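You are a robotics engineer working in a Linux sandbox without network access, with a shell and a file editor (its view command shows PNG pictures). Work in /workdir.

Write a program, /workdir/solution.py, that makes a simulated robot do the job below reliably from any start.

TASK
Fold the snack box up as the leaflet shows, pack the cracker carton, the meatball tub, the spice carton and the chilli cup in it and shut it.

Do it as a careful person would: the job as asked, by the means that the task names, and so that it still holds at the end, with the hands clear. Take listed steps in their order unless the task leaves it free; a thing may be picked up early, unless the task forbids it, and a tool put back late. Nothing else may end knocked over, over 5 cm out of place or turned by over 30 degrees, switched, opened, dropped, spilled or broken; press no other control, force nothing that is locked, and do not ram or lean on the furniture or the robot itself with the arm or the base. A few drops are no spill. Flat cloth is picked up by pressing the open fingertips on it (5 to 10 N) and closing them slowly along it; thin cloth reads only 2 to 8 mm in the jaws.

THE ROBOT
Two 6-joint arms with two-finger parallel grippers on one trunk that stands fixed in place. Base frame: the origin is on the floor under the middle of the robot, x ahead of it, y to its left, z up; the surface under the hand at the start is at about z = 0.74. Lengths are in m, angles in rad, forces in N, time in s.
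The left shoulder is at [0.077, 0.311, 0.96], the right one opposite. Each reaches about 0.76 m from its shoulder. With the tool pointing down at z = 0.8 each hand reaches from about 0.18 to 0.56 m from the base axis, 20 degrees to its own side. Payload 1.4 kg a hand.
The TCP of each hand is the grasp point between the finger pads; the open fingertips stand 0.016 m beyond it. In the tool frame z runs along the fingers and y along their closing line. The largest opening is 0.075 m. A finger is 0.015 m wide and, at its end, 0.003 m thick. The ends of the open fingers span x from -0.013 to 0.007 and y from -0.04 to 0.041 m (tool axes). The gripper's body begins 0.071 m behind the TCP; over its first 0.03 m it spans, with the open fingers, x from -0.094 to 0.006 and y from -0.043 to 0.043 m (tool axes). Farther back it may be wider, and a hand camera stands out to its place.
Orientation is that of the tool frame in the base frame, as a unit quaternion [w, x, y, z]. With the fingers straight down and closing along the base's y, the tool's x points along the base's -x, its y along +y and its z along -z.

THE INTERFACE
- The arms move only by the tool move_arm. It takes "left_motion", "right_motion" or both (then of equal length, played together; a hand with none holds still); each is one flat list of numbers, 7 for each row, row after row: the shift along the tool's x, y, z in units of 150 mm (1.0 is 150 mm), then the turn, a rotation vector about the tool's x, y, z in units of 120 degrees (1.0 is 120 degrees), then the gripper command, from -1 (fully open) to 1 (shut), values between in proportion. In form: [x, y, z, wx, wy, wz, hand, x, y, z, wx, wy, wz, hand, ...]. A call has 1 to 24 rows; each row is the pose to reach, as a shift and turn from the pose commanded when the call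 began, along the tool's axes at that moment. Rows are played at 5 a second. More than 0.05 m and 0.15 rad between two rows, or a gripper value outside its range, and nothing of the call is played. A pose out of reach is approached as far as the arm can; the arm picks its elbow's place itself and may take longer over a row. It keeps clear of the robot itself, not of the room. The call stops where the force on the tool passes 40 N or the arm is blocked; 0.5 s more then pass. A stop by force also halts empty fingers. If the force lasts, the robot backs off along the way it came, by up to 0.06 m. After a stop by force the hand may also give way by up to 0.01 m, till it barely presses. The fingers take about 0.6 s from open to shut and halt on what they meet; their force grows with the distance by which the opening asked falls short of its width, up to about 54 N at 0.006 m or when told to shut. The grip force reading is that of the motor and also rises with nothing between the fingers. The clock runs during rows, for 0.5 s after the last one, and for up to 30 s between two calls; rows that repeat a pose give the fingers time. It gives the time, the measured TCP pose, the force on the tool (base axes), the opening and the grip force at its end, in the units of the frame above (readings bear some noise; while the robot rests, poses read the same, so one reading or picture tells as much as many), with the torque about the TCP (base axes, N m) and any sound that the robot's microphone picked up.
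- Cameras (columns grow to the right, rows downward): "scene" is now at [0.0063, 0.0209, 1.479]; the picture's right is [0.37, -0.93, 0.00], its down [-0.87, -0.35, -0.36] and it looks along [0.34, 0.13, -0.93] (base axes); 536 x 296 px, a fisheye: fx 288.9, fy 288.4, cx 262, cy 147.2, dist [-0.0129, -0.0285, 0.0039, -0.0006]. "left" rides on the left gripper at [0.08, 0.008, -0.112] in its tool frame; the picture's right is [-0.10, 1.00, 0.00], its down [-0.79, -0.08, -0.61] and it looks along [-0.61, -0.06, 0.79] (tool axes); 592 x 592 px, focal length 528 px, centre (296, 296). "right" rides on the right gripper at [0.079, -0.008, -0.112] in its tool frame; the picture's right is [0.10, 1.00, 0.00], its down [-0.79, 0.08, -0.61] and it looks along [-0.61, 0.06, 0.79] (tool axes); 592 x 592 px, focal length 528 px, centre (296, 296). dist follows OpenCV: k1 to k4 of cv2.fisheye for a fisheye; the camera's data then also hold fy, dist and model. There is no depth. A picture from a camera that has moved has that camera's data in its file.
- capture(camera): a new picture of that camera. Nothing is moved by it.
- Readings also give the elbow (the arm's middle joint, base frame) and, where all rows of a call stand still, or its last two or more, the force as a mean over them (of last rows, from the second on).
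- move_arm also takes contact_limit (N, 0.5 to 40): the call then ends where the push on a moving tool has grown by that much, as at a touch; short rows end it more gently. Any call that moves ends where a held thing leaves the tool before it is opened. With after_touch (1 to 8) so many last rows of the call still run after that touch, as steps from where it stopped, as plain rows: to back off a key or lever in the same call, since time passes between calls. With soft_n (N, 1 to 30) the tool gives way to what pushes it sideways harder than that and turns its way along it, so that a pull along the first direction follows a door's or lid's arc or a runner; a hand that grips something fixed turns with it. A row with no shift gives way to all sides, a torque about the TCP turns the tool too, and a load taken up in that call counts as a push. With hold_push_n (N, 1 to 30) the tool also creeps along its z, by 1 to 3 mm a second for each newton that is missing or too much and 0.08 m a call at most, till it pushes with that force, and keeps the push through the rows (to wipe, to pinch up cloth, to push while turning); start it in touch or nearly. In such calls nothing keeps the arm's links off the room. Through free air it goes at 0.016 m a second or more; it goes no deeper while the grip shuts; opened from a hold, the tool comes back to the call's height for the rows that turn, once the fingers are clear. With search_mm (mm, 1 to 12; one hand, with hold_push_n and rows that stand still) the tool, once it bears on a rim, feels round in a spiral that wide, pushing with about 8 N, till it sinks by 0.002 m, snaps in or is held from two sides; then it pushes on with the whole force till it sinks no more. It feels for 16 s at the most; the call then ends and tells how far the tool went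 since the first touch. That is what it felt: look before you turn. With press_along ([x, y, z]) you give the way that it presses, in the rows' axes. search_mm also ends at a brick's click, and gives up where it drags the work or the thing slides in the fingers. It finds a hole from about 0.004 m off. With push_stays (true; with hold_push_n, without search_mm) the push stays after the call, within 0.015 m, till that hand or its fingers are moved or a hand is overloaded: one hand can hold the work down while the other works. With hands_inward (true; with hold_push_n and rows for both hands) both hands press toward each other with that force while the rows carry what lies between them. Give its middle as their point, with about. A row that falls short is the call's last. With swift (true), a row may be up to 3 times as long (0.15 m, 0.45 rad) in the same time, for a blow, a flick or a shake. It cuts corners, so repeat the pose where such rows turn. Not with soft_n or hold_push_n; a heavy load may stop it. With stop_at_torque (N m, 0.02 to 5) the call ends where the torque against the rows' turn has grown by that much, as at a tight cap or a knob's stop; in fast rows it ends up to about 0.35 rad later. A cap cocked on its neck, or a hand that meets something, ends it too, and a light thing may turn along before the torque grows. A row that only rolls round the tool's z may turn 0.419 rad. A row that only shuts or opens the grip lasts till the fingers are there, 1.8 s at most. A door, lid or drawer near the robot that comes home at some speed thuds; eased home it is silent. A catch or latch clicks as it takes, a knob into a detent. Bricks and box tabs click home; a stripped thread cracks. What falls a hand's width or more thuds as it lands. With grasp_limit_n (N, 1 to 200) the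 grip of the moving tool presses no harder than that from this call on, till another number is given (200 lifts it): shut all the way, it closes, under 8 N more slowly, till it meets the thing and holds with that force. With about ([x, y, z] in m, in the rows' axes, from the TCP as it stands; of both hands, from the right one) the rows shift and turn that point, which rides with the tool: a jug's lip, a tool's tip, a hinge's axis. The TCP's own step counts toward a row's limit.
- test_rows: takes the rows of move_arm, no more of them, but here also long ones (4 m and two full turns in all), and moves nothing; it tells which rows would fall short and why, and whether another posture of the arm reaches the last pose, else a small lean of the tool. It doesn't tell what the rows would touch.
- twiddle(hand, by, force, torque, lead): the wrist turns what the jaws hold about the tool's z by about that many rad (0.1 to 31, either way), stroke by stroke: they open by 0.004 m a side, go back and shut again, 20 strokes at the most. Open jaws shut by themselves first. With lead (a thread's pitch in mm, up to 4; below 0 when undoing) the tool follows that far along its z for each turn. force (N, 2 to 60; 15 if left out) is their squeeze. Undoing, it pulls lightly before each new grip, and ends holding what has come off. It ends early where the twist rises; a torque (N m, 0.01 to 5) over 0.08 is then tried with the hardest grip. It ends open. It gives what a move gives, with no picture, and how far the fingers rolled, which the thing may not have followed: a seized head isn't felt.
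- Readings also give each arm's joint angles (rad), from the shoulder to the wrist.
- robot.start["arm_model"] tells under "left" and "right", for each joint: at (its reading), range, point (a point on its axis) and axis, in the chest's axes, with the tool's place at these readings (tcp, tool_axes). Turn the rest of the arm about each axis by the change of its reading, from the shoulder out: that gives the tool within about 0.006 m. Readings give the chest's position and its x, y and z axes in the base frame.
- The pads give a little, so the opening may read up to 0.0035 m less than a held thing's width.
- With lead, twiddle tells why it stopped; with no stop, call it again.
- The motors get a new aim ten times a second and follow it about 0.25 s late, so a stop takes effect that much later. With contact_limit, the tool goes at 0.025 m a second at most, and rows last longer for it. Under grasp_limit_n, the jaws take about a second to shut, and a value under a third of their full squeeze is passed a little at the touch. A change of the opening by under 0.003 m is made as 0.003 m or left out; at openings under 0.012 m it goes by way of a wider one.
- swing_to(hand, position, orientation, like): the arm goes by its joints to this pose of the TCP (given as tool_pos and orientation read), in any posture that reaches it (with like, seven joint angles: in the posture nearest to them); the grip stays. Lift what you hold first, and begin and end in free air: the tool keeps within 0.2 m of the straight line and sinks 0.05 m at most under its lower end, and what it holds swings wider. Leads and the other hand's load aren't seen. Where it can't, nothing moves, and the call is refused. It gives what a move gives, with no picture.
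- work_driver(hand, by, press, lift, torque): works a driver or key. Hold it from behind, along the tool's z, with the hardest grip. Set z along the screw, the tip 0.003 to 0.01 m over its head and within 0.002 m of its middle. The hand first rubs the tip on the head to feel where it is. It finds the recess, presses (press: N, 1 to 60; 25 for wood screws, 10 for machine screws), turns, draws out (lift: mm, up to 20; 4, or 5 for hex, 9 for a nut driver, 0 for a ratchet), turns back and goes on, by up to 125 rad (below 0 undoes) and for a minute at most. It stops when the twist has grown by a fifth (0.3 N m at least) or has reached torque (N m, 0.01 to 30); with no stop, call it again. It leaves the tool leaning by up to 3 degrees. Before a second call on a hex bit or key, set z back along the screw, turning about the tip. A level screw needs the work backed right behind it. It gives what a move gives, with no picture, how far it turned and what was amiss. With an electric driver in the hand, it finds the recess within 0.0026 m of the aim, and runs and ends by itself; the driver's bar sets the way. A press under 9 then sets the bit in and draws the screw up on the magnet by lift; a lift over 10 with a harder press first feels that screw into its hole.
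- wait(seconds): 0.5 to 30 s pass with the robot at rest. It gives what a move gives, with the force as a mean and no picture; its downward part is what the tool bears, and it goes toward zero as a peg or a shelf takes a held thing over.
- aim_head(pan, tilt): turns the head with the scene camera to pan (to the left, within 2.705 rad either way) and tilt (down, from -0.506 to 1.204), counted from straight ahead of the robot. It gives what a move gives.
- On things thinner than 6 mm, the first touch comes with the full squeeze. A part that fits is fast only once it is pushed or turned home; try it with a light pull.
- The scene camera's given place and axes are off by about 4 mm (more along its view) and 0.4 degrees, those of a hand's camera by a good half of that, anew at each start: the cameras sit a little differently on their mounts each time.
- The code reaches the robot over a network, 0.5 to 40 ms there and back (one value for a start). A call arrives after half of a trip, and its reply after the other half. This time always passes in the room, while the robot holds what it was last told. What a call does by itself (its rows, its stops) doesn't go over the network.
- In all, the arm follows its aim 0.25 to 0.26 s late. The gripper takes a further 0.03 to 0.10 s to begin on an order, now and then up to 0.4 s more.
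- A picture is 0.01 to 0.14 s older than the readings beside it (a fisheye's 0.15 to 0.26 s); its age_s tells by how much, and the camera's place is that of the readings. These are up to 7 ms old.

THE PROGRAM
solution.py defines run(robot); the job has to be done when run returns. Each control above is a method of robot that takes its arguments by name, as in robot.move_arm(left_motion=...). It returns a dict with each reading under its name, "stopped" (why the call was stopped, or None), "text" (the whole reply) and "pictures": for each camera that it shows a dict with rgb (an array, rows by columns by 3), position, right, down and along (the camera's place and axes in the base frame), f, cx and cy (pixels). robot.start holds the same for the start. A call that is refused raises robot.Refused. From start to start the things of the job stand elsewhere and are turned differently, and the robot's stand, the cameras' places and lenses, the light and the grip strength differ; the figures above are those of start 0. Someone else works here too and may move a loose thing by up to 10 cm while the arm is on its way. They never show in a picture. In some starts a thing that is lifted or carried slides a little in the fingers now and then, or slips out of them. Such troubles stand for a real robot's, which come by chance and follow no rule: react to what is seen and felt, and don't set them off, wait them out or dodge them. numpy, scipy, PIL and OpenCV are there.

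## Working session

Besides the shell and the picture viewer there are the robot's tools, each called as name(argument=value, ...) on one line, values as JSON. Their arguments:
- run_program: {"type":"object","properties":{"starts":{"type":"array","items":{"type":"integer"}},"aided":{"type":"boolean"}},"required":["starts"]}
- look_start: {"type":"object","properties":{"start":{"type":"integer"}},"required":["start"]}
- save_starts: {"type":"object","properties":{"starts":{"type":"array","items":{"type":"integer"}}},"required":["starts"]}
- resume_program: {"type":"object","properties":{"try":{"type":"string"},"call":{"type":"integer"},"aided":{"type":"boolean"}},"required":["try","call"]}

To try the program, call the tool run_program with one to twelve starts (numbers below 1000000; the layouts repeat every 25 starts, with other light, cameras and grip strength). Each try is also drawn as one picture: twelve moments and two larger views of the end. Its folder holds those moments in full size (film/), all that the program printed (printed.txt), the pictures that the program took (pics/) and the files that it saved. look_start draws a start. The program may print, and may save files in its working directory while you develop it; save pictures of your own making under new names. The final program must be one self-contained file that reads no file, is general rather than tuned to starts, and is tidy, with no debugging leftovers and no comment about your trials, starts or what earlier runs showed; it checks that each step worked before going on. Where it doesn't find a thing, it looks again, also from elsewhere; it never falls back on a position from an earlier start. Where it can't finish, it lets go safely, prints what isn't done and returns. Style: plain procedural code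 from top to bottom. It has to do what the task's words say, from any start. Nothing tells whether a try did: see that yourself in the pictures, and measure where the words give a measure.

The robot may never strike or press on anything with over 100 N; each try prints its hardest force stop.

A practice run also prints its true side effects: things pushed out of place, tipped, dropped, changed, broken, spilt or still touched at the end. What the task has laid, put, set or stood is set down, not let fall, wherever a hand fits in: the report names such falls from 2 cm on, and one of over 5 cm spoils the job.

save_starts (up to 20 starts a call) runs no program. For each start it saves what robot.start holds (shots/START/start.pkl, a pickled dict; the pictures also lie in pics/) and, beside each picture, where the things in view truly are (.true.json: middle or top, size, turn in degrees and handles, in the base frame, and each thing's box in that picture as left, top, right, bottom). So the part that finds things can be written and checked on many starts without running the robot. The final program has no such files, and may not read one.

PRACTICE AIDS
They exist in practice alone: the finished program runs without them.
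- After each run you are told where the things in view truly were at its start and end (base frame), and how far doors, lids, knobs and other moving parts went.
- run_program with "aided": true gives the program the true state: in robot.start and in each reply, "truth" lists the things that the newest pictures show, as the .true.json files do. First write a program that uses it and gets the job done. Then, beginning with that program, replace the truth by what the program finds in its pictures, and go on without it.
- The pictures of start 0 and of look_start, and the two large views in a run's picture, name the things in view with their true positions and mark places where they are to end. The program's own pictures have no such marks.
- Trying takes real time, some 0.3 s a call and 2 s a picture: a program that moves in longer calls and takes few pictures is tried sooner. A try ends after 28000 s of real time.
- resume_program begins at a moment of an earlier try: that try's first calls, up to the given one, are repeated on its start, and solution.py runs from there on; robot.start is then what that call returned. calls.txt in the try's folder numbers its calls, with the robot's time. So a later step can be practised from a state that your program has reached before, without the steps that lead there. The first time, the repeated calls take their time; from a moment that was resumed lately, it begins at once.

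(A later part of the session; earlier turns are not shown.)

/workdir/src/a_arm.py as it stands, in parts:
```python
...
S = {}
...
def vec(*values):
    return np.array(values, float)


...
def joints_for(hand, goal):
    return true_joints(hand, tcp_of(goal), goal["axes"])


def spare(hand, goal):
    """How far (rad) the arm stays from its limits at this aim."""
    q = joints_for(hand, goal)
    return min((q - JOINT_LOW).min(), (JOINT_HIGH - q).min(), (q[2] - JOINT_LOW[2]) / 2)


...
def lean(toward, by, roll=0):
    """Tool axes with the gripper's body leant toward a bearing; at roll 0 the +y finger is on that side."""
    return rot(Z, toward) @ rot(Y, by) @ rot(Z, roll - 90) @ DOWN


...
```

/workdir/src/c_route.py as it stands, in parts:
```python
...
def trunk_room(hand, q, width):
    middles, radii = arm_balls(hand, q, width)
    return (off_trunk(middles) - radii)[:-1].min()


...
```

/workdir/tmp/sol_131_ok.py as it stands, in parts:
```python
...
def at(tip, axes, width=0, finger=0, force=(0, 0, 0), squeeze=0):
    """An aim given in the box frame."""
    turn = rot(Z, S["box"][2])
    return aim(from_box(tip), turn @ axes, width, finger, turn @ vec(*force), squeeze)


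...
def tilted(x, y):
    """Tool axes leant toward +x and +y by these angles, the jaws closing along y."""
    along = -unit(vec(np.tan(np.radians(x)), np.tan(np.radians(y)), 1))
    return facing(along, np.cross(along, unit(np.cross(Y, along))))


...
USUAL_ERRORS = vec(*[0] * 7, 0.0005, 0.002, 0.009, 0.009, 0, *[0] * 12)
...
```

```bash
cd /workdir && sed -n 1123,1160p solution.py; sed -n 1193,1372p solution.py; sed -n '/^# -* shutting/,/^# -* the job/p' solution.py
```

```text
def look(doubtful=(), before=None):
    """Measure where the box stands and how it is folded; before holds the angles that it had before the last step."""
    folds = [S["angles"]] + [before] * bool(doubtful)
    if is_rolled() and "inner wall" in doubtful:
        folds.append({**S["angles"], "front wall": 50, **curled(100)})
    others = lid_folds() * ("lid" not in steady(doubtful))
    for hands in (("right", "left"), ("left", "right", "left"), ("right", "left", "right", "left")):
        view = find_box(folds, others)
        if not S["calibrated"] or measure([view], doubtful, hands):
            remember(view)
            return
    raise Trouble("the pictures do not show how the box stands")


# ------------------------------------------------------------------ the surroundings

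LEAFLET = vec(193, 420, 265)  # how far it leans back, its width and its height
BOARD_TOP = 9
PLATE_HIDES = 195  # the x up to which the trunk's plate hides the table from the head


def brightness(view):
    return np.log(view["rgb"].mean(2) + 10)


def find_table_edge(view):
    """The x from which on the table lies: the farthest line across the top view at which the brightness steps."""
    image = top_view(view, np.where(view["clear"] & ~card_mask(view), brightness(view), np.nan).astype(np.float32))
    steps_seen = [PLATE_HIDES]
    for slope in np.linspace(-0.06, 0.06, 13):
        sheared = cv2.warpAffine(image, np.float32([[1, 0, 0], [slope, 1, -200 * slope]]), image.shape[::-1])[:130, 100:380]
        step = sheared[2:] - sheared[:-2]
        strong = np.maximum((step > 0.08).sum(1), (step < -0.08).sum(1)) > np.maximum(40, 0.7 * np.isfinite(step).sum(1))
        steps_seen += list(TOP_STEP * np.flatnonzero(strong))
    return max(steps_seen)


def leaflet_points(x, y, yaw, across, up):
def survey():
    """With the arms out of the way, find the blank, the leaflet, the board and the table's edge."""
    S["box"], S["angles"] = TOP_GRID.mean((0, 1)), dict.fromkeys(CREASES, 0.0)
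    park()
    for pan, tilt in ((0, 1.12), (-0.25, 1.18), (0.25, 1.05)):
        call("aim_head", pan=pan, tilt=tilt)
        view = snap("scene")
        S["box"], _, share = search_box(view, range(-180, 180, 3))
        if share > 0.4:
            adjust([view], place_knobs(), (8, 4))
            S["edge"], S["board"] = find_table_edge(view), find_board(view)
            S["things"] = {"leaflet": find_leaflet(view), "board": board_points(35)}
            return
    raise Trouble("the flat box is not in view")


# ------------------------------------------------------------------ holding and shifting the box

OUTER, INNER = 1, -1


def box_in_place():
    """Whether the head still sees the box's edges, both those along and those across, where it saw them last."""
    view, (nudge, shown) = snap("scene"), S["seen"]
    view["nudge"] = nudge
    match_card(view, 6)
    along_x = abs(np.einsum("nij,nj->ni", placed_panels()[0][RIM_PANEL], np.cross(RIM_OUT, Z)) @ heading(S["box"][2])) > 0.7
    counts = (support([view], shown & way, False) for way in (along_x, ~along_x))
    return all(found > 0.55 * expected - 4 for found, expected in counts)


def arrive(hand, goal):
    """Come through free air to an aim by the box, and see that the box is still where it was."""
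    if abs(read_width(hand) - goal["width"]) > 4:
        set_jaws(hand, goal["width"])
    swing(hand, goal, rest=2)
    if not box_in_place():
        raise Trouble("the box is not where it was")


def press(hand, spot, axes, down, inward=0.0):
    """Come down on a spot of the box lightly with the fingertips, then bear on it, down and away from the front."""
    goal, force = at(spot, axes), rot(Z, S["box"][2]) @ vec(0, -inward, -down)
    arrive(hand, moved(goal, 45 * Z))
    move(hand, [moved(goal, 15 * Z)])
    move(hand, [moved(goal, -3 * Z), moved(goal, -3 * Z, force=force)], step=5)
    move(hand, [dict(goal, tip=read_tip(hand), force=force)])
    if np.linalg.norm(read_tip(hand) - goal["tip"]) > 20:
        raise Trouble("the " + hand + " hand slipped off the box")


def ease(hand, goal):
    """Zero where an aim leaves the arm enough room to its limits and the trunk, else less."""
    return min(0, spare(hand, goal) - 0.15, (trunk_room(hand, joints_for(hand, goal), goal["width"]) - 20) / 200)


def reaching(spot, toward, by, roll=0):
    """The left tool's axes for a spot of the box, leant by so much, or otherwise where its reach or the trunk needs it."""
    leans = [lean(toward, angle, roll) for angle in (*range(by, 50, 3), *range(by, -21, -3))]
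    return max(leans, key=lambda axes: ease("left", at(spot, axes)))


def hold_front():
    """The left hand holds the box down by its flat front wall."""
    press("left", (0, 95, 2), reaching((0, 95, 2), 115, 32), 14)


def hold_wall_top():
    """The left hand holds the box down by the top of its rolled front wall."""
    press("left", (0, 75.5, 53), tilted(-12, 35), 12, 2.5)


def hold_under_lid():
    """The same with the hand laid back, out of the lid's way."""
    press("left", (10, 74, 53), tilted(-12, 50), 16, 2.5)


def hold_wall():
    """The left hand grips the rolled front wall and bears down on it."""
    goal = at((5, 78, 28), tilted(-28, 0), 35)
    arrive("left", moved(goal, 60 * Z))
    move("left", [goal, dict(goal, width=15)])
    move("left", [dict(goal, width=9, squeeze=9)], rest=3, grasp_limit_n=25)
    move("left", [dict(goal, width=9, squeeze=9, force=-8 * Z)])


def let_go(hand):
    """Take the load off a hand where it stands, open what it grips and draw it back."""
    goal, width = S["aim"][hand], read_width(hand)
    here = aim(read_tip(hand), goal["axes"], width)
    if goal["force"].any():
        move(hand, [dict(here, width=goal["width"], squeeze=goal["squeeze"])], step=15)
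    if goal["squeeze"] or (width > 1 and S["reply"][hand + "_grasp_force"] > 3):
        here = dict(here, width=min(OPEN, width + 20))
        move(hand, [here], rest=2)
    move(hand, [moved(backed(here, 3), 3 * Z), moved(backed(here, 25), 25 * Z)], step=15)


def with_box(place):
    """The way along which the right hand goes with the box to a new place; the box is then taken to be there."""
    first, goal, way = S["box"], S["aim"]["right"], []
    held = dict(goal, tip=to_box(goal["tip"]), axes=rot(Z, -first[2]) @ goal["axes"])
    for S["box"] in np.linspace(first, place, 3 + int(np.linalg.norm((place - first) * [1, 1, 4]) / 10)):
        way.append(at(**held))
    return {"right": way}


def hooked(ear, tip, tilt, width, which, down=0.0, squeeze=0):
    """An aim for the outer or inner fingertip at a back ear. ear: its end of the box and which way round the hand is."""
    s, flip = ear
    return at(tip, lean(0, -s * tilt, 90 - 90 * flip), width, s * flip * which, (0, 0, -down), squeeze)


def beside_ear(ear, out, z, down=0):
    return hooked(ear, (ear[0] * out, -104, z), -4, 66, OUTER, down)


def catch_ear(ear, hold=None):
    """One fingertip feels for the flat back ear's outer edge, the other slides into the slit beside it. Tells where that is."""
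    s, finger = ear[0], ear[0] * ear[1]
    arrive("right", beside_ear(ear, 145, 60))
    if hold:
        hold()
    move("right", [beside_ear(ear, 145, 22)], rest=2, grasp_limit_n=7.5)
    move("right", [beside_ear(ear, 145, 1), beside_ear(ear, 145, 0, 3)], step=4)
    floor, feeling = to_box(read_tip("right", finger))[2], rot(Z, S["box"][2]) @ vec(-s * (2 if hold else 1), 0, -2)
    work({"right": [dict(beside_ear(ear, 138, floor), force=feeling)]}, firm=3, close=3)
    outer = vec(*to_box(read_tip("right", finger))[:2], floor)
    closing = zip(np.r_[np.arange(66, 42, -2.5), 43.5, 43.5, 43.5], [-3.5, -2.7, -1.9, -1, 0] + [1] * 8, [2, 5, 9] + [12] * 10)
    play({"right": [hooked(ear, outer, -4, 66, OUTER, 3, 66)]
          + [hooked(ear, outer + [-s * width, 0, 2], tilt, width, INNER, down, width) for width, tilt, down in closing]})
    inner = vec(*to_box(read_tip("right", finger))[:2], floor) - 43 * s * X
    for _ in range(4):
        if read_width("right") > 41:
            move("right", [hooked(ear, inner, 1, 43, INNER, 6, 43)], step=4, rest=2, grasp_limit_n=22)
        if read_width("right") < 43.5:
            break
    if not 41 < read_width("right") < 44:
        raise Trouble("the fingertips did not catch the back ear")
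    inner = vec(*to_box(read_tip("right", -finger))[:2], floor + 1)
    move("right", [hooked(ear, inner, 6, 43, INNER, 12, 43)], turn=3)
    return inner


def slide(ear, place):
    """Draw the blank over the table by a flat back ear."""
    move("right", [hooked(ear, catch_ear(ear) + 2 * Z, 6, 43, INNER, 0, 43)], rest=1)
    play(with_box(place))
    inner = to_box(read_tip("right", -ear[0] * ear[1]))
    move("right", [hooked(ear, inner, 6, 55, INNER)], rest=2)
    move("right", [backed(S["aim"]["right"], 50)], step=10)


def side_grip(end, y=0, leaning=0, height=25):
    s = ENDS[end]
    return end + " side", (s * (90.5 + height), y), 90 + s * (90 + leaning), -s


def take(grip, force, room=45, opening=30, hold=None):
    """Pinch a panel with the right hand; first the left one takes hold of the box, if it is to."""
    arrive("right", backed(pinching(grip, width=opening), room))
    if hold:
        hold()
    move("right", [pinching(grip, width=opening)], step=20)
    for _ in range(3):
        move("right", [pinching(grip)], rest=3, grasp_limit_n=force)
        if read_width("right") < 4:
            return
    raise Trouble("the jaws did not close on the " + grip[0])


def carry(grip, place):
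    """Move the box by an upright side."""
    take(grip, 30)
    play(with_box(place))
    let_go("right")


def handles():
    """The ways to move the box: the step, what it takes hold of, the aims at which it does so and lets go, and its drawback."""
# ------------------------------------------------------------------ shutting


def behind_wall(angle, by, width, out, force=(0, 0, 0)):
    """The aim that has the right hand's lower finger on the back wall's outside, so far out from its foot."""
    tip = on_panel("back wall", (-10, -BASE_Y - out, -2), {"back wall": angle})
    return at(tip, rot(X, by) @ tilted(-15, 0), width, -1, force)


def lower_lid():
    """One finger pushes the back wall upright, then the other brings the lid down till its wings are inside."""
    now = S["angles"]["back wall"]
    arrive("right", moved(behind_wall(now, 57, 8, 43), (0, -45, 8)))
    hold_under_lid()
    move("right", [moved(behind_wall(now, 57, 8, 43), -15 * Y)], step=10)
    angles = np.linspace(now, 90, 9)[1:]
    shove("right", [behind_wall(angle, 57 + min(9, (angle - now) / 4), 8, 43, (0, 0.5, up))
                    for angle, up in zip(angles, np.interp(angles, (55, 80), (-0.125, 0.07)))], 10, close=2)
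    push = min(8, np.linalg.norm(S["aim"]["right"]["force"]))
    for by, width, out, up in ((66, 22, 43, 1.2), (64, 38, 41, 0), (55, 46, 39, -2),
                               (48, 54, 38, -3), (42, 60, 38, -3), (36, 62, 38, -3)):
        play(braced("right", [behind_wall(90, by, width, out, (0, push, up))]))
    if to_box(read_tip("right", -1))[1] < -103:
        raise Trouble("the lid does not come down")
    move("right", [at((-12, -85, 35), rot(X, 38) @ tilted(-15, 0), 64, -1, 1.5 * Y)])
    here = to_box(read_tip("left"))
    move("left", [at(spot, tilted(-10, 50)) for spot in (here, here + (0, 6, 6), (-12, 115, 70), (-12, 110, 100))], step=12)


def shut_lid():
    """The left finger bends the flap in behind the front wall and guides it down while the right hand presses the lid."""
    behind = at((-12, -85, 35), rot(X, 38) @ tilted(-15, 0), 64, -1)

    def on_lid(z, by, forward, down):
        return at((-12, -84 + 68 * np.cos(np.radians(by)), z), rot(X, by) @ tilted(-15, 0), 68, 1, (0, forward, -down))

    if S["angles"]["back wall"] < 65:
        lower_lid()
    else:
        arrive("right", moved(behind, (0, -25, 25)))
        arrive("left", at((-12, 120, 110), tilted(-10, 50)))
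        move("right", [behind], step=8)
    S["angles"].update({"back wall": 86, "lid": 72})
    for y, z, by in ((92, 94, 50), (84, 86, 50), (74, 81, 48), (64, 79, 43), (56, 78, 38), (54, 70, 33)):
        work({"left": [at((-12, y, z), tilted(-10, by))], "right": [behind]}, firm=4.5, close=3)
    push, steep = min(4, read_push("left") @ rot(Z, S["box"][2]) @ -Y), tilted(-10, 33)
    for low, z, by, down in ((62, 68, 34, 2), (56, 62, 30, 5), (52, 58, 28, 7), (50, 55, 26, 9)):
        play({"left": [at((-12, 57, low), steep, force=-push * Y)], "right": [on_lid(z, by, push, down)]})
    if to_box(read_tip("right", 1))[2] > 66:
        move("right", [on_lid(72, 34, 0, 0), behind], step=8)
        move("left", [at((-12, y, z), steep) for y, z in ((57, 70), (85, 85), (120, 100))], step=10)
        raise Trouble("the flap does not go in")
    inside = to_box(read_tip("left"))[1]
    for share, z in ((0.5, 52), (0, 58), (0, 68)):
        play({"left": [at((-12, 76 + share * (inside - 76), z), steep, force=-share * push * Y)],
              "right": [on_lid(53, 26, share * push, 9)]})
    move("left", [at((0, 95, 100), steep)], step=12)
    move("left", [over_flap(105)])
    move("left", [over_flap(70), over_flap(60, 4)], step=6)
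    S["angles"].update(SHUT)
    easy = dict(S["aim"]["right"], force=0 * Z)
    move("right", [easy, moved(easy, (0, -12, 10)), moved(easy, (0, -40, 60))], step=12)
    press_home()


def over_flap(z, down=0):
    return at((0, 56, z), tilted(-10, 30), force=-down * Z)


def press_home():
    """Press on the lid's front till it is down; easing off in between frees a flap that stands on the goods."""
    for _ in range(3):
        move("left", [over_flap(52, 10)], step=6, rest=1)
        S["home"] = to_box(read_tip("left"))[2] < 53
        if S["home"]:
            break
        move("left", [over_flap(80), over_flap(70), over_flap(60, 4)], step=6)
    let_go("left")


def press_lid():
    arrive("left", over_flap(115))
    move("left", [over_flap(85), over_flap(60, 4)], step=8)
    S["angles"].update(SHUT)
    press_home()


def lid_covers_goods():
    """Whether the head sees card, but for the lid's print, all over the box's opening."""
    view, opening = snap("scene"), np.moveaxis(np.mgrid[-75:76:5, -65:66:5, 53:54], 0, -1)[:, :, 0]
    return sample(np.float32(card_mask(view)), project(view, from_box(opening))).mean() > 0.72


# ------------------------------------------------------------------ the job
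```

```bash
cd /workdir && cat tmp/stub.py; wc -l exp2/dev.py; cat exp2/dev.py | head -220; cat tools/build.sh; ls src
```

```text
import sys; sys.path.insert(0,'/workdir/exp2')
import dev
def run(robot): dev.go(robot,most=9,cheat=False)
121 exp2/dev.py
"""dev harness: loads src/*.py into one namespace, logs calls with the truth, saves state after every look"""
import sys,glob,pickle,copy,traceback,time,os
for _f in sorted(glob.glob('/workdir/src/*.py')): exec(compile(open(_f).read(),_f,'exec'),globals())
np.set_printoptions(precision=1,suppress=True,linewidth=200)
D={}
NM={'Sf':'far side','Sn':'near side','Eff':'far front ear','Efn':'near front ear','FW':'front wall','WT':'wall top','IW':'inner wall','Ebf':'far back ear','Ebn':'near back ear','BW':'back wall','L':'lid','Wf':'far wing','Wn':'near wing','LF':'flap'}
AB={v:k for k,v in NM.items()}
SH={'right side':'Sn','left side':'Sf','right front ear':'Efn','left front ear':'Eff','right back ear':'Ebn','left back ear':'Ebf','front wall':'FW','wall top':'WT','inner wall':'IW','back wall':'BW','lid':'L','lid flap':'LF','right lid wing':'Wn','left lid wing':'Wf'}
def true_angles(T=None): T=T or D['truth']; return {NM[v]:T['snack box '+k]['now'] for k,v in SH.items() if 'snack box '+k in T}
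def true_box(T=None): b=(T or D['truth'])['snack box']; return vec(b['centre'][0]*1000,b['centre'][1]*1000,wrap(b['yaw']-180))
def where():
    return '>'.join(f'{f.name}:{f.lineno}' for f in traceback.extract_stack() if '/src/' in f.filename and f.name not in('move','play','run','attempt','fold','fold_up','call','get_ready'))
def state(T=None):
    T=T or D['truth']
    if 'snack box' not in T: return ''
    A=true_angles(T); return ' '.join(f'{k}={A[v]:.0f}' for k,v in NM.items() if abs(A.get(v,0))>0.6)+' box %.0f %.0f y%.0f'%tuple(true_box(T))+' z%.0f t%s'%(T['snack box']['centre'][2]*1000-741,T['snack box']['tilt'])
_call=call
def call(name,**a):
    r=_call(name,**a); D['n']+=1
    for t in r.get('truth',[]): D['truth'][t['name']]=t
    e={k:v for k,v in r.items() if k not in('pictures','arm_model','truth','text')}; e.update(n=D['n'],name=name,truth=dict(D['truth']),where=where(),sent0=dict(S.get('sent',{})),args=a)
    if name=='move_arm':
        try: e['hands']={h:(to_box(read_tip(h)),to_box(read_tip(h,1)),to_box(read_tip(h,-1)),read_width(h),r[h+'_grasp_force']) for h in HANDS}; e['moved']=[h for h in HANDS if h+'_motion' in a]
        except KeyError: pass
    if name=='capture': D['last']=r['pictures'][a['camera']]
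    D['log'].append(e)
    if name in('move_arm','swing_to','wait'):
        for l in r['text'].split('\n'):
            if l and not l.startswith(('left_','right_','chest','head','time_s','left joints','right joints','truth','stops so far')): print('\n  >>',D['n'],e['where'],l[:110])
    return r
_play=play
def play(ways,*a,**k):
    _play(ways,*a,**k)
    if D['log']: D['log'][-1]['push']={h:(read_push(h,S['aim'][h]['finger'])@rot(Z,S['box'][2]),to_box(S['aim'][h]['tip']),S['aim'][h]['finger']) for h in HANDS}
def plain(): return copy.deepcopy({k:v for k,v in S.items() if k not in('robot','reply')})
def mark(tag=''):
    D['marks'][D['n']]=(plain(),{k:v for k,v in S['reply'].items() if k not in('pictures','text','truth')},dict(D['truth']),D['fold'])
def pack_view(v): return dict(camera=v['camera'],picture=dict(v['lens'],rgb=cv2.imencode('.png',v['lens']['rgb'])[1]),clear=np.packbits(v['clear']))
_fit=fit_box
def fit_box(views,doubtful):
    s=plain(); ok=_fit(views,doubtful)
    if not os.environ.get('DRY'): pickle.dump((s,[pack_view(v) for v in views],doubtful,dict(D['truth'])),open('fit%03d.pkl'%D['n'],'wb'))
    if not ok: print('  fit not borne out',len(views),support(views),[(AB[n],support(views,rims_of(family(n)))) for n in doubtful])
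    return ok
_look=look
def look(doubtful=(),before=None):
    t=time.time()
    try: _look(doubtful,before)
    except Trouble as e:
        if not D['truth'] or not D['cheat']: raise
        print('  LOOK FAILED',e)
    if D['truth']:
        A=true_angles(); err={AB[n]:round(S['angles'][n]-A[n]) for n in A if abs(S['angles'][n]-A[n])>3}
        off=S['box']-true_box()-(S.get('gauge',0))
        print(D['n'],'t=%.0f'%S['reply']['time_s'],state(),'| off',off,err or '','%.0fs'%(time.time()-t))
        if D['cheat'] and S['calibrated']:
            S['angles'].update({n:A[n] for n in A if abs(S['angles'][n]-A[n])>6})
            if (abs(off)>[8,8,3]).any(): print('  CHEAT pose'); S['box']=true_box()+S.get('gauge',0)
    else: print(D['n'],'t=%.0f'%S['reply']['time_s'],' '.join(f"{k}={S['angles'][v]:.0f}" for k,v in NM.items() if abs(S['angles'][v])>2),'box',S['box'])
    mark()
_cal=calibrate
def calibrate(h,c):
    t=time.time(); v=_cal(h,c); e=S['errors'][h]
    if D['truth']: S['gauge']=S['box']-true_box()
    print(D['n'],'cal',h,len(v),support(v),'joints',np.degrees(e[:6]),'base',e[12:15],'lag',np.degrees(S['lag'][h]).round(2),'nudge %.2f'%np.std([x['nudge'][:3] for x in v]),'%.0fs'%(time.time()-t))
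_survey=survey
def survey():
    _survey(); L=S['things']['leaflet']; print(D['n'],'survey edge',S['edge'],'board low %.0f'%S['board'][:,1].min(),'leaflet',L[0,:2],L[-41,:2],'box',S['box'],state()); mark()
_attempt=attempt
def attempt(panels,step,*a):
    key=(step.__name__,str(a)); D['tries'][key]=D['tries'].get(key,0)+1
    if step.__name__ not in('shift_box',) and D['tries'][key]>D['most']: raise Trouble('dev: too many tries of %s'%(key,))
    print('#',D['n'],step.__name__,*[np.round(x) if isinstance(x,np.ndarray) else x for x in a],end=' '); return _attempt(panels,step,*a)
_fold=fold
def fold(panel,*a):
    D['fold']+=1
    if D['stop'] and D['stop']==a[2].__name__: raise Trouble('dev stop')
    if S['angles']['inner wall']<90 or 'front' not in panel: _fold(panel,*a)
def good_truth(name): t=D['truth'].get(name); return vec(1000*t['centre'][0],1000*t['centre'][1],t['yaw']),round(t['foot_top_z'][0]*1000-740),t['tilt']
_sight=sight
def sight(view,name,near,reach,*a):
    p=_sight(view,name,near,reach,*a); s=match_good(view,name,p,3,floor_at(p),[p[2]])[1] if p is not None else match_good(view,name,near,reach,floor_at(near),range(0,360,10))[1]
    o=''
    if name in D['truth']:
        t,z,tilt=good_truth(name); o='z%d t%s '%(z,tilt)
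        if p is not None: e=p-t-S.get('gauge',0); e[2]=wrap(e[2])*(not is_round(name)); o+='err %s'%e
    print(D['n'],'sight',name[:3],'%.2f'%s,o,'' if p is None or floor_at(p)!=CARD else 'in box %s'%to_box(vec(*p[:2],0))[:2]); return p
_pack=pack
def pack(name):
    _pack(name); mark(); print(D['n'],'t=%.0f'%S['reply']['time_s'],'packed',name)
def go(robot,at=None,cheat=True,stop=None,body=None,most=2):
    if not os.environ.get('DRY'): sys.stdout=open('log.txt','w',buffering=1)
    D.update(n=0,log=[],truth={},marks={},fold=0,first=0,cheat=cheat,stop=stop,tries={},most=most); t=time.time(); g=globals()
    for x in robot.start.get('truth',[]): D['truth'][x['name']]=x
    if at:
        D['marks']={k:v for k,v in pickle.load(open(glob.glob(f'/workdir/runs/{at[0]}*')[0]+'/marks.pkl','rb')).items() if k<=at[1]}
        s,r,D['truth'],D['first']=copy.deepcopy(D['marks'][at[1]]); D['n']=at[1]
        g['begin']=lambda robot:(S.update(goods={}),S.update(s),S.update(robot=robot,reply=robot.start if 'left_tool_pos' in robot.start else r))
        if D['first']: g['get_ready']=lambda:None
    try:
        if body: begin(robot); body()
        else: run(robot)
    except Exception as e: print('FAIL',e,'' if isinstance(e,Trouble) else traceback.format_exc()[-900:])
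    finally:
        print('END',D['n'],'t=%.0f'%S['reply']['time_s'],'real %.0fs'%(time.time()-t),state())
        pickle.dump(D['marks'],open('marks.pkl','wb')); pickle.dump(D['log'],open('log.pkl','wb'))
_bip=box_in_place
def box_in_place():
    log=[]; g=globals(); sup=g['support']
    def spy(*a): r=sup(*a); log.append(r); return r
    g['support']=spy
    try: ok=_bip()
    finally: g['support']=sup
    off=(S['box']-true_box()-S.get('gauge',0)) if D['truth'] else 0
    D['log'][-1]['bip']=(ok,log,off)
    if not ok: print('  bip',log,off,end=' ')
    return ok
_lcg=lid_covers_goods
def lid_covers_goods():
    view=snap('scene'); v=sample(np.float32(card_mask(view)), project(view, from_box(np.moveaxis(np.mgrid[-75:76:5, -65:66:5, 53:54], 0, -1)[:, :, 0]))).mean()
    print(D['n'],'cover %.3f'%v); return _lcg()
#!/bin/bash
cat /workdir/src/*.py > /workdir/${1:-solution.py}; python3 -m pyflakes /workdir/${1:-solution.py} 2>/dev/null; python3 -m py_compile /workdir/${1:-solution.py}; wc -l /workdir/${1:-solution.py}
a_arm.py
b_box.py
c_route.py
d_see.py
e_look.py
f_survey.py
g_hold.py
h_fold.py
i_pack.py
j_shut.py
k_job.py
```

```bash
cd /workdir && sed -n '/^def trunk_room/,/^def [a-z_]*(/p' src/*.py | head -40; sed -n '/^def swing/,/^# ---/p' src/c_route.py | head -60; cat > tmp/push_ease.py <<'EOF'
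import glob
for f in sorted(glob.glob('/workdir/src/*.py')): exec(compile(open(f).read(),f,'exec'),globals())
S["errors"] = {"left": USUAL_ERRORS.copy(), "right": USUAL_ERRORS.copy(), "scene": np.zeros(24)}
np.set_printoptions(precision=2,suppress=True)
for box in ((350,-152,4),(365,-152,4),(380,-140,7),(365,-200,-5),(365,-130,14)):
    S["box"]=vec(*box)
    print(box)
    for name,axes,w in [(f'tilt{t}',tilted(t,0),50) for t in (0,-8,-15)]+[(f'lean{tw},{b},{r}',lean(tw,b,r),0) for tw,b,r in ((180,10,0),(180,20,0),(180,20,180),(180,20,90),(180,20,-90),(225,25,0),(225,25,45),(225,25,180))]:
        out=[]
        for tip in ((-120,0,85),(-120,0,22),(-60,0,22)):
            g=at(tip,axes,w); q=joints_for('right',g)
            out.append('%.2f/%3.0f'%(spare('right',g),trunk_room('right',q,w)))
        print('  ',name,axes[:,0],out)
EOF
python tmp/push_ease.py
```

```text
def trunk_room(hand, q, width):
    middles, radii = arm_balls(hand, q, width)
    return (off_trunk(middles) - radii)[:-1].min()


def room_around(hand, width, things=None):
def swing(hand, goal, rest=0):
    """Go round everything to an aim in free air; the grip stays."""
    now, q = S["aim"][hand], joints_for(hand, S["aim"][hand])
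    stations = route(hand, q, joints_for(hand, goal), read_width(hand))
    if stations is None:
        raise Trouble("no free way for the " + hand + " hand")
    way = []
    for first, last in zip([q] + stations, stations):
        for q in joint_steps(first, last, 0.14):
            tcp, axes = true_pose(hand, q)
            way.append(aim(tcp + FINGER_END * axes[:, 2], axes, now["width"], squeeze=now["squeeze"]))
        way.append(way[-1])
    play({hand: way[:-1] + way[-1:] * rest})
(350, -152, 4)
   tilt0 [-1.  0.  0.] ['0.75/ 64', '0.65/ 11', '0.89/ 37']
   tilt-8 [-0.99  0.   -0.14] ['0.64/ 60', '0.53/ -2', '0.75/ 16']
   tilt-15 [-0.97  0.   -0.26] ['0.55/ 49', '0.42/-15', '0.62/ -3']
   lean180,10,0 [-0. -1.  0.] ['0.59/ 40', '0.48/-21', '0.66/ 39']
   lean180,20,0 [-0. -1.  0.] ['0.48/ 27', '0.37/-22', '0.51/ 24']
   lean180,20,180 [0. 1. 0.] ['-0.12/ 27', '-0.12/-22', '0.05/ 31']
   lean180,20,90 [ 0.94 -0.    0.34] ['-0.10/  3', '-0.10/-22', '-0.38/ -1']
   lean180,20,-90 [-0.94 -0.   -0.34] ['0.48/ 38', '0.35/-24', '0.54/-13']
   lean225,25,0 [ 0.71 -0.71  0.  ] ['0.18/ 19', '0.03/-22', '0.21/ -5']
   lean225,25,45 [ 0.95 -0.05  0.3 ] ['-0.36/  2', '-0.36/-22', '-0.59/  3']
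   lean225,25,180 [-0.71  0.71  0.  ] ['0.26/ 27', '0.13/ -2', '0.36/ 17']
(365, -152, 4)
   tilt0 [-1.  0.  0.] ['0.78/ 74', '0.71/ 11', '0.87/ 50']
   tilt-8 [-0.99  0.   -0.14] ['0.69/ 61', '0.58/ -2', '0.80/ 29']
   tilt-15 [-0.97  0.   -0.26] ['0.59/ 49', '0.47/-15', '0.68/ 12']
   lean180,10,0 [-0. -1.  0.] ['0.63/ 43', '0.52/ -6', '0.70/ 54']
   lean180,20,0 [-0. -1.  0.] ['0.50/ 27', '0.40/-21', '0.55/ 39']
   lean180,20,180 [0. 1. 0.] ['-0.06/ 29', '-0.06/-14', '0.09/ 46']
   lean180,20,90 [ 0.94 -0.    0.34] ['-0.18/  5', '-0.18/-22', '-0.43/ 15']
   lean180,20,-90 [-0.94 -0.   -0.34] ['0.52/ 38', '0.39/-24', '0.59/  2']
   lean225,25,0 [ 0.71 -0.71  0.  ] ['0.21/ 21', '0.07/-22', '0.25/ 11']
   lean225,25,45 [ 0.95 -0.05  0.3 ] ['-0.44/  4', '-0.44/-22', '-0.63/ 18']
   lean225,25,180 [-0.71  0.71  0.  ] ['0.31/ 36', '0.19/ -2', '0.43/ 30']
(380, -140, 7)
   tilt0 [-1.  0.  0.] ['0.76/ 76', '0.78/ 17', '0.82/ 64']
   tilt-8 [-0.99  0.   -0.14] ['0.75/ 62', '0.64/ -2', '0.89/ 43']
   tilt-15 [-0.97  0.   -0.26] ['0.64/ 49', '0.53/-15', '0.75/ 27']
   lean180,10,0 [-0. -1.  0.] ['0.67/ 47', '0.56/  6', '0.77/ 66']
   lean180,20,0 [-0. -1.  0.] ['0.53/ 30', '0.43/ -9', '0.60/ 51']
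   lean180,20,180 [0. 1. 0.] ['0.04/ 34', '0.04/  2', '0.15/ 62']
   lean180,20,90 [ 0.94 -0.    0.34] ['-0.32/ 16', '-0.32/-22', '-0.53/ 28']
   lean180,20,-90 [-0.94 -0.   -0.34] ['0.56/ 38', '0.45/-24', '0.66/ 18']
   lean225,25,0 [ 0.71 -0.71  0.  ] ['0.25/ 20', '0.12/-22', '0.18/ 27']
   lean225,25,45 [ 0.95 -0.05  0.3 ] ['-0.57/  6', '-0.57/-22', '-0.71/ 33']
   lean225,25,180 [-0.71  0.71  0.  ] ['0.38/ 51', '0.27/ -1', '0.52/ 44']
(365, -200, -5)
   tilt0 [-1.  0.  0.] ['0.73/ 74', '0.63/ 11', '0.87/ 50']
   tilt-8 [-0.99  0.   -0.14] ['0.62/ 61', '0.51/ -2', '0.73/ 29']
   tilt-15 [-0.97  0.   -0.26] ['0.53/ 49', '0.41/-15', '0.61/ 12']
   lean180,10,0 [-0. -1.  0.] ['0.58/ 44', '0.47/  1', '0.64/ 61']
   lean180,20,0 [-0. -1.  0.] ['0.47/ 28', '0.36/-15', '0.50/ 46']
   lean180,20,180 [0. 1. 0.] ['-0.13/ 27', '-0.13/-21', '0.05/ 39']
   lean180,20,90 [ 0.94 -0.    0.34] ['-0.07/  5', '-0.07/-22', '-0.37/ 14']
   lean180,20,-90 [-0.94 -0.   -0.34] ['0.47/ 38', '0.33/-24', '0.52/  2']
   lean225,25,0 [ 0.71 -0.71  0.  ] ['0.17/ 21', '0.02/-22', '0.19/ 10']
   lean225,25,45 [ 0.95 -0.05  0.3 ] ['-0.35/  4', '-0.35/-25', '-0.59/ 18']
   lean225,25,180 [-0.71  0.71  0.  ] ['0.25/ 29', '0.11/ -2', '0.35/ 33']
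(365, -130, 14)
   tilt0 [-1.  0.  0.] ['0.77/ 75', '0.73/ 12', '0.85/ 53']
   tilt-8 [-0.99  0.   -0.14] ['0.70/ 61', '0.59/ -2', '0.84/ 33']
   tilt-15 [-0.97  0.   -0.26] ['0.59/ 48', '0.47/-15', '0.70/ 16']
   lean180,10,0 [-0. -1.  0.] ['0.60/ 41', '0.49/-14', '0.70/ 45']
   lean180,20,0 [-0. -1.  0.] ['0.45/ 28', '0.34/-22', '0.53/ 30']
   lean180,20,180 [0. 1. 0.] ['0.19/ 30', '0.15/ -7', '0.27/ 52']
   lean180,20,90 [ 0.94 -0.    0.34] ['-0.45/  8', '-0.45/-22', '-0.64/ 11']
   lean180,20,-90 [-0.94 -0.   -0.34] ['0.51/ 38', '0.39/-24', '0.61/  7']
   lean225,25,0 [ 0.71 -0.71  0.  ] ['0.19/ 20', '0.07/-22', '0.06/ 17']
   lean225,25,45 [ 0.95 -0.05  0.3 ] ['-0.75/  6', '-0.75/-22', '-0.85/ 20']
   lean225,25,180 [-0.71  0.71  0.  ] ['0.38/ 48', '0.27/ -2', '0.52/ 31']
```

```bash
cd /workdir && sed -n '/^def arm_balls/,/^def trunk_room/p' src/*.py | head -70; sed -n '/^def room_around/,/^def swing/p' src/c_route.py; cat > tmp/push_ease.py <<'EOF'
import glob
for f in sorted(glob.glob('/workdir/src/*.py')): exec(compile(open(f).read(),f,'exec'),globals())
S["errors"] = {"left": USUAL_ERRORS.copy(), "right": USUAL_ERRORS.copy(), "scene": np.zeros(24)}
np.set_printoptions(precision=2,suppress=True)
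for box in ((340,-152,4),(350,-152,4),(365,-152,4),(380,-140,7),(365,-200,-5),(365,-130,14)):
    S["box"]=vec(*box)
    print(box)
    for name,axes,w in [(f'tilt{t}',tilted(t,0),50) for t in (0,)]+[(f'lean{tw},{b},{r}',lean(tw,b,r),0) for tw,b,r in ((180,0,0),(180,4,0),(180,8,0),(180,0,20))]:
        out=[]
        for tip in ((-114,0,95),(-114,0,32),(-60,0,32)):
            g=at(tip,axes,w); q=joints_for('right',g)
            out.append('%.2f/%3.0f'%(spare('right',g),trunk_room('right',q,w)))
        print('  ',name,axes[:,0],out)
EOF
python tmp/push_ease.py
```

```text
def arm_balls(hand, q, width, true=False):
    """Middles and radii of balls that fill the fingers, the hand, its camera and the arm."""
    points, _, frames, tcp, axes = links(hand, q)
    if true:
        tcp, axes = true_pose(hand, q)
    x, z, radius = FINGER_BALLS.T
    local = np.vstack([np.c_[x, s * (width / 2 + radius - 4), z, radius] for s in (1, -1)] + [HAND_BALLS])
    forearm = np.linspace(points[3], points[2] + 60 * frames[2][0][:, 2], 5)
    arm = [points[4] + 58 * frames[3][0][:, 2], points[4], *forearm, points[2], points[1]]
    return np.vstack([tcp + local[:, :3] @ axes.T, arm]), np.r_[local[:, 3], [45] * len(arm)]


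def card_points(changes=None):
    """Points all over the box, as it stands or with some angles changed, in the base frame."""
    grid = np.mgrid[-140:141:10, -325:187:10].reshape(2, -1).T
    points = []
    for name, (turn, shift) in panel_frames({**S["angles"], **(changes or {})}).items():
        outline = np.float32(PANELS[name][3])
        rim = np.linspace(outline, np.roll(outline, 1, 0), 16).reshape(-1, 2)
        flat = np.vstack([rim, grid[((grid > outline.min(0)) & (grid < outline.max(0) - 4)).all(1)]])
        points.append(np.c_[flat, np.ones(len(flat))] @ turn.T + shift)
    return from_box(np.vstack(points))


def off_trunk(middles):
    """How far points are from the trunk's plate and the arms' posts."""
    x, y, z = middles.T
    plate = np.linalg.norm(np.maximum(0, [x - 161, abs(y) - 467, 798 - z, z - 859]), axis=0)
    return np.minimum(plate, np.hypot(np.maximum(0, np.hypot(x - 67, abs(y) - 300) - 53), np.maximum(0, z - 978)))


def trunk_room(hand, q, width):
def room_around(hand, width, things=None):
    """A function that tells how far the arm, at some joint angles, stays from everything known."""
    other = OTHER[hand]
    others, sizes = arm_balls(other, joints_for(other, S["aim"][other]), read_width(other))
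    things = KDTree(np.vstack([*(things or S["things"].values()), card_points()]))

    def room(q):
        middles, radii = arm_balls(hand, q, width)
        upper_arm, middles, radii = np.linspace(*middles[-2:], 8), middles[:-1], radii[:-1]
        arms = (np.linalg.norm(middles[:, None] - others, axis=2) - sizes).min(1) - 10
        own = np.linalg.norm(middles[:29, None] - upper_arm, axis=2).min(1) - 45 - radii[:29]
        nearest = np.min([things.query(middles)[0], middles[:, 2] - TABLE, off_trunk(middles), arms], axis=0)
        return min(own.min(), (nearest - radii).min())

    return room


def joint_steps(first, last, size):
    count = 1 + int(np.linalg.norm((last - first) * vec(1.4, 1.4, 1.2, 1, 1, 1)) / size)
    return np.linspace(first, last, count + 1)[1:]


def route(hand, first, last, width):
    """Joint angles by way of which the arm gets from first to last without touching anything, or None."""
    room = room_around(hand, width)
    ends = [(q, room(q) - 2) for q in (first, last)]

    def free(a, b):
        return all(room(q) > min([ROOM] + [near + 25 * np.linalg.norm(q - end) for end, near in ends])
                   for q in joint_steps(a, b, 0.04)[::-1])

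    def raised(q, by):
        tcp, axes = links(hand, q)[3:]
        return np.clip(joints_at(hand, tcp + by * unit(Z - axes[:, 2]), axes), JOINT_LOW + 0.1, JOINT_HIGH - 0.1)

    if free(first, last):
        return [last]
    chance, trees = np.random.default_rng(0), ([[first]], [[last]])
    for attempt in range(600):
        tree, facing_tree = trees[attempt % 2], trees[1 - attempt % 2]
        chain = tree[0] if attempt < 6 else tree[chance.integers(len(tree))]
        q = raised(chain[-1], 50 * (1 + attempt // 2) if attempt < 6 else 30) + (attempt >= 6) * chance.normal(0, 0.22, 6)
        if (q > JOINT_LOW + 0.08).all() and (q < JOINT_HIGH - 0.08).all() and q[2] > 0.5 and free(chain[-1], q):
            tree.append(chain + [q])
            nearest = min(facing_tree, key=lambda c: np.linalg.norm(c[-1] - q))
            if free(q, nearest[-1]):
                return (chain + [q] + nearest[::-1])[::1 - 2 * (attempt % 2)][1:]
    return None


def swing(hand, goal, rest=0):
(340, -152, 4)
   tilt0 [-1.  0.  0.] ['0.74/ 60', '0.65/ 21', '0.86/ 36']
   lean180,0,0 [-0. -1.  0.] ['0.73/ 56', '0.61/  1', '0.79/ 49']
   lean180,4,0 [-0. -1.  0.] ['0.68/ 53', '0.56/ -5', '0.73/ 41']
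   lean180,8,0 [-0. -1.  0.] ['0.63/ 50', '0.51/-11', '0.67/ 34']
   lean180,0,20 [ 0.34 -0.94  0.  ] ['0.68/ 47', '0.56/ -4', '0.73/ 28']
(350, -152, 4)
   tilt0 [-1.  0.  0.] ['0.74/ 70', '0.68/ 21', '0.89/ 43']
   lean180,0,0 [-0. -1.  0.] ['0.74/ 64', '0.64/  9', '0.83/ 59']
   lean180,4,0 [-0. -1.  0.] ['0.70/ 59', '0.59/  1', '0.76/ 51']
   lean180,8,0 [-0. -1.  0.] ['0.65/ 53', '0.54/ -7', '0.70/ 44']
   lean180,0,20 [ 0.34 -0.94  0.  ] ['0.70/ 56', '0.59/ -3', '0.76/ 38']
(365, -152, 4)
   tilt0 [-1.  0.  0.] ['0.73/ 85', '0.74/ 22', '0.86/ 55']
   lean180,0,0 [-0. -1.  0.] ['0.74/ 69', '0.69/ 22', '0.88/ 73']
   lean180,4,0 [-0. -1.  0.] ['0.74/ 63', '0.63/ 14', '0.81/ 66']
   lean180,8,0 [-0. -1.  0.] ['0.69/ 57', '0.57/  6', '0.75/ 58']
   lean180,0,20 [ 0.34 -0.94  0.  ] ['0.74/ 62', '0.63/  4', '0.73/ 52']
(380, -140, 7)
   tilt0 [-1.  0.  0.] ['0.72/ 87', '0.82/ 28', '0.82/ 68']
   lean180,0,0 [-0. -1.  0.] ['0.73/ 75', '0.75/ 33', '0.87/ 85']
   lean180,4,0 [-0. -1.  0.] ['0.79/ 68', '0.68/ 25', '0.88/ 77']
   lean180,8,0 [-0. -1.  0.] ['0.73/ 62', '0.62/ 17', '0.81/ 70']
   lean180,0,20 [ 0.34 -0.94  0.  ] ['0.74/ 66', '0.69/ 14', '0.67/ 65']
(365, -200, -5)
   tilt0 [-1.  0.  0.] ['0.74/ 81', '0.67/ 22', '0.88/ 55']
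   lean180,0,0 [-0. -1.  0.] ['0.74/ 72', '0.63/ 27', '0.81/ 80']
   lean180,4,0 [-0. -1.  0.] ['0.69/ 65', '0.57/ 20', '0.74/ 72']
   lean180,8,0 [-0. -1.  0.] ['0.64/ 59', '0.52/ 12', '0.68/ 65']
   lean180,0,20 [ 0.34 -0.94  0.  ] ['0.69/ 64', '0.57/ 10', '0.75/ 61']
(365, -130, 14)
   tilt0 [-1.  0.  0.] ['0.73/ 83', '0.77/ 24', '0.84/ 58']
   lean180,0,0 [-0. -1.  0.] ['0.74/ 66', '0.68/ 14', '0.89/ 63']
   lean180,4,0 [-0. -1.  0.] ['0.73/ 60', '0.61/  6', '0.81/ 56']
   lean180,8,0 [-0. -1.  0.] ['0.67/ 55', '0.55/ -2', '0.74/ 49']
   lean180,0,20 [ 0.34 -0.94  0.  ] ['0.69/ 61', '0.62/  1', '0.59/ 47']
```

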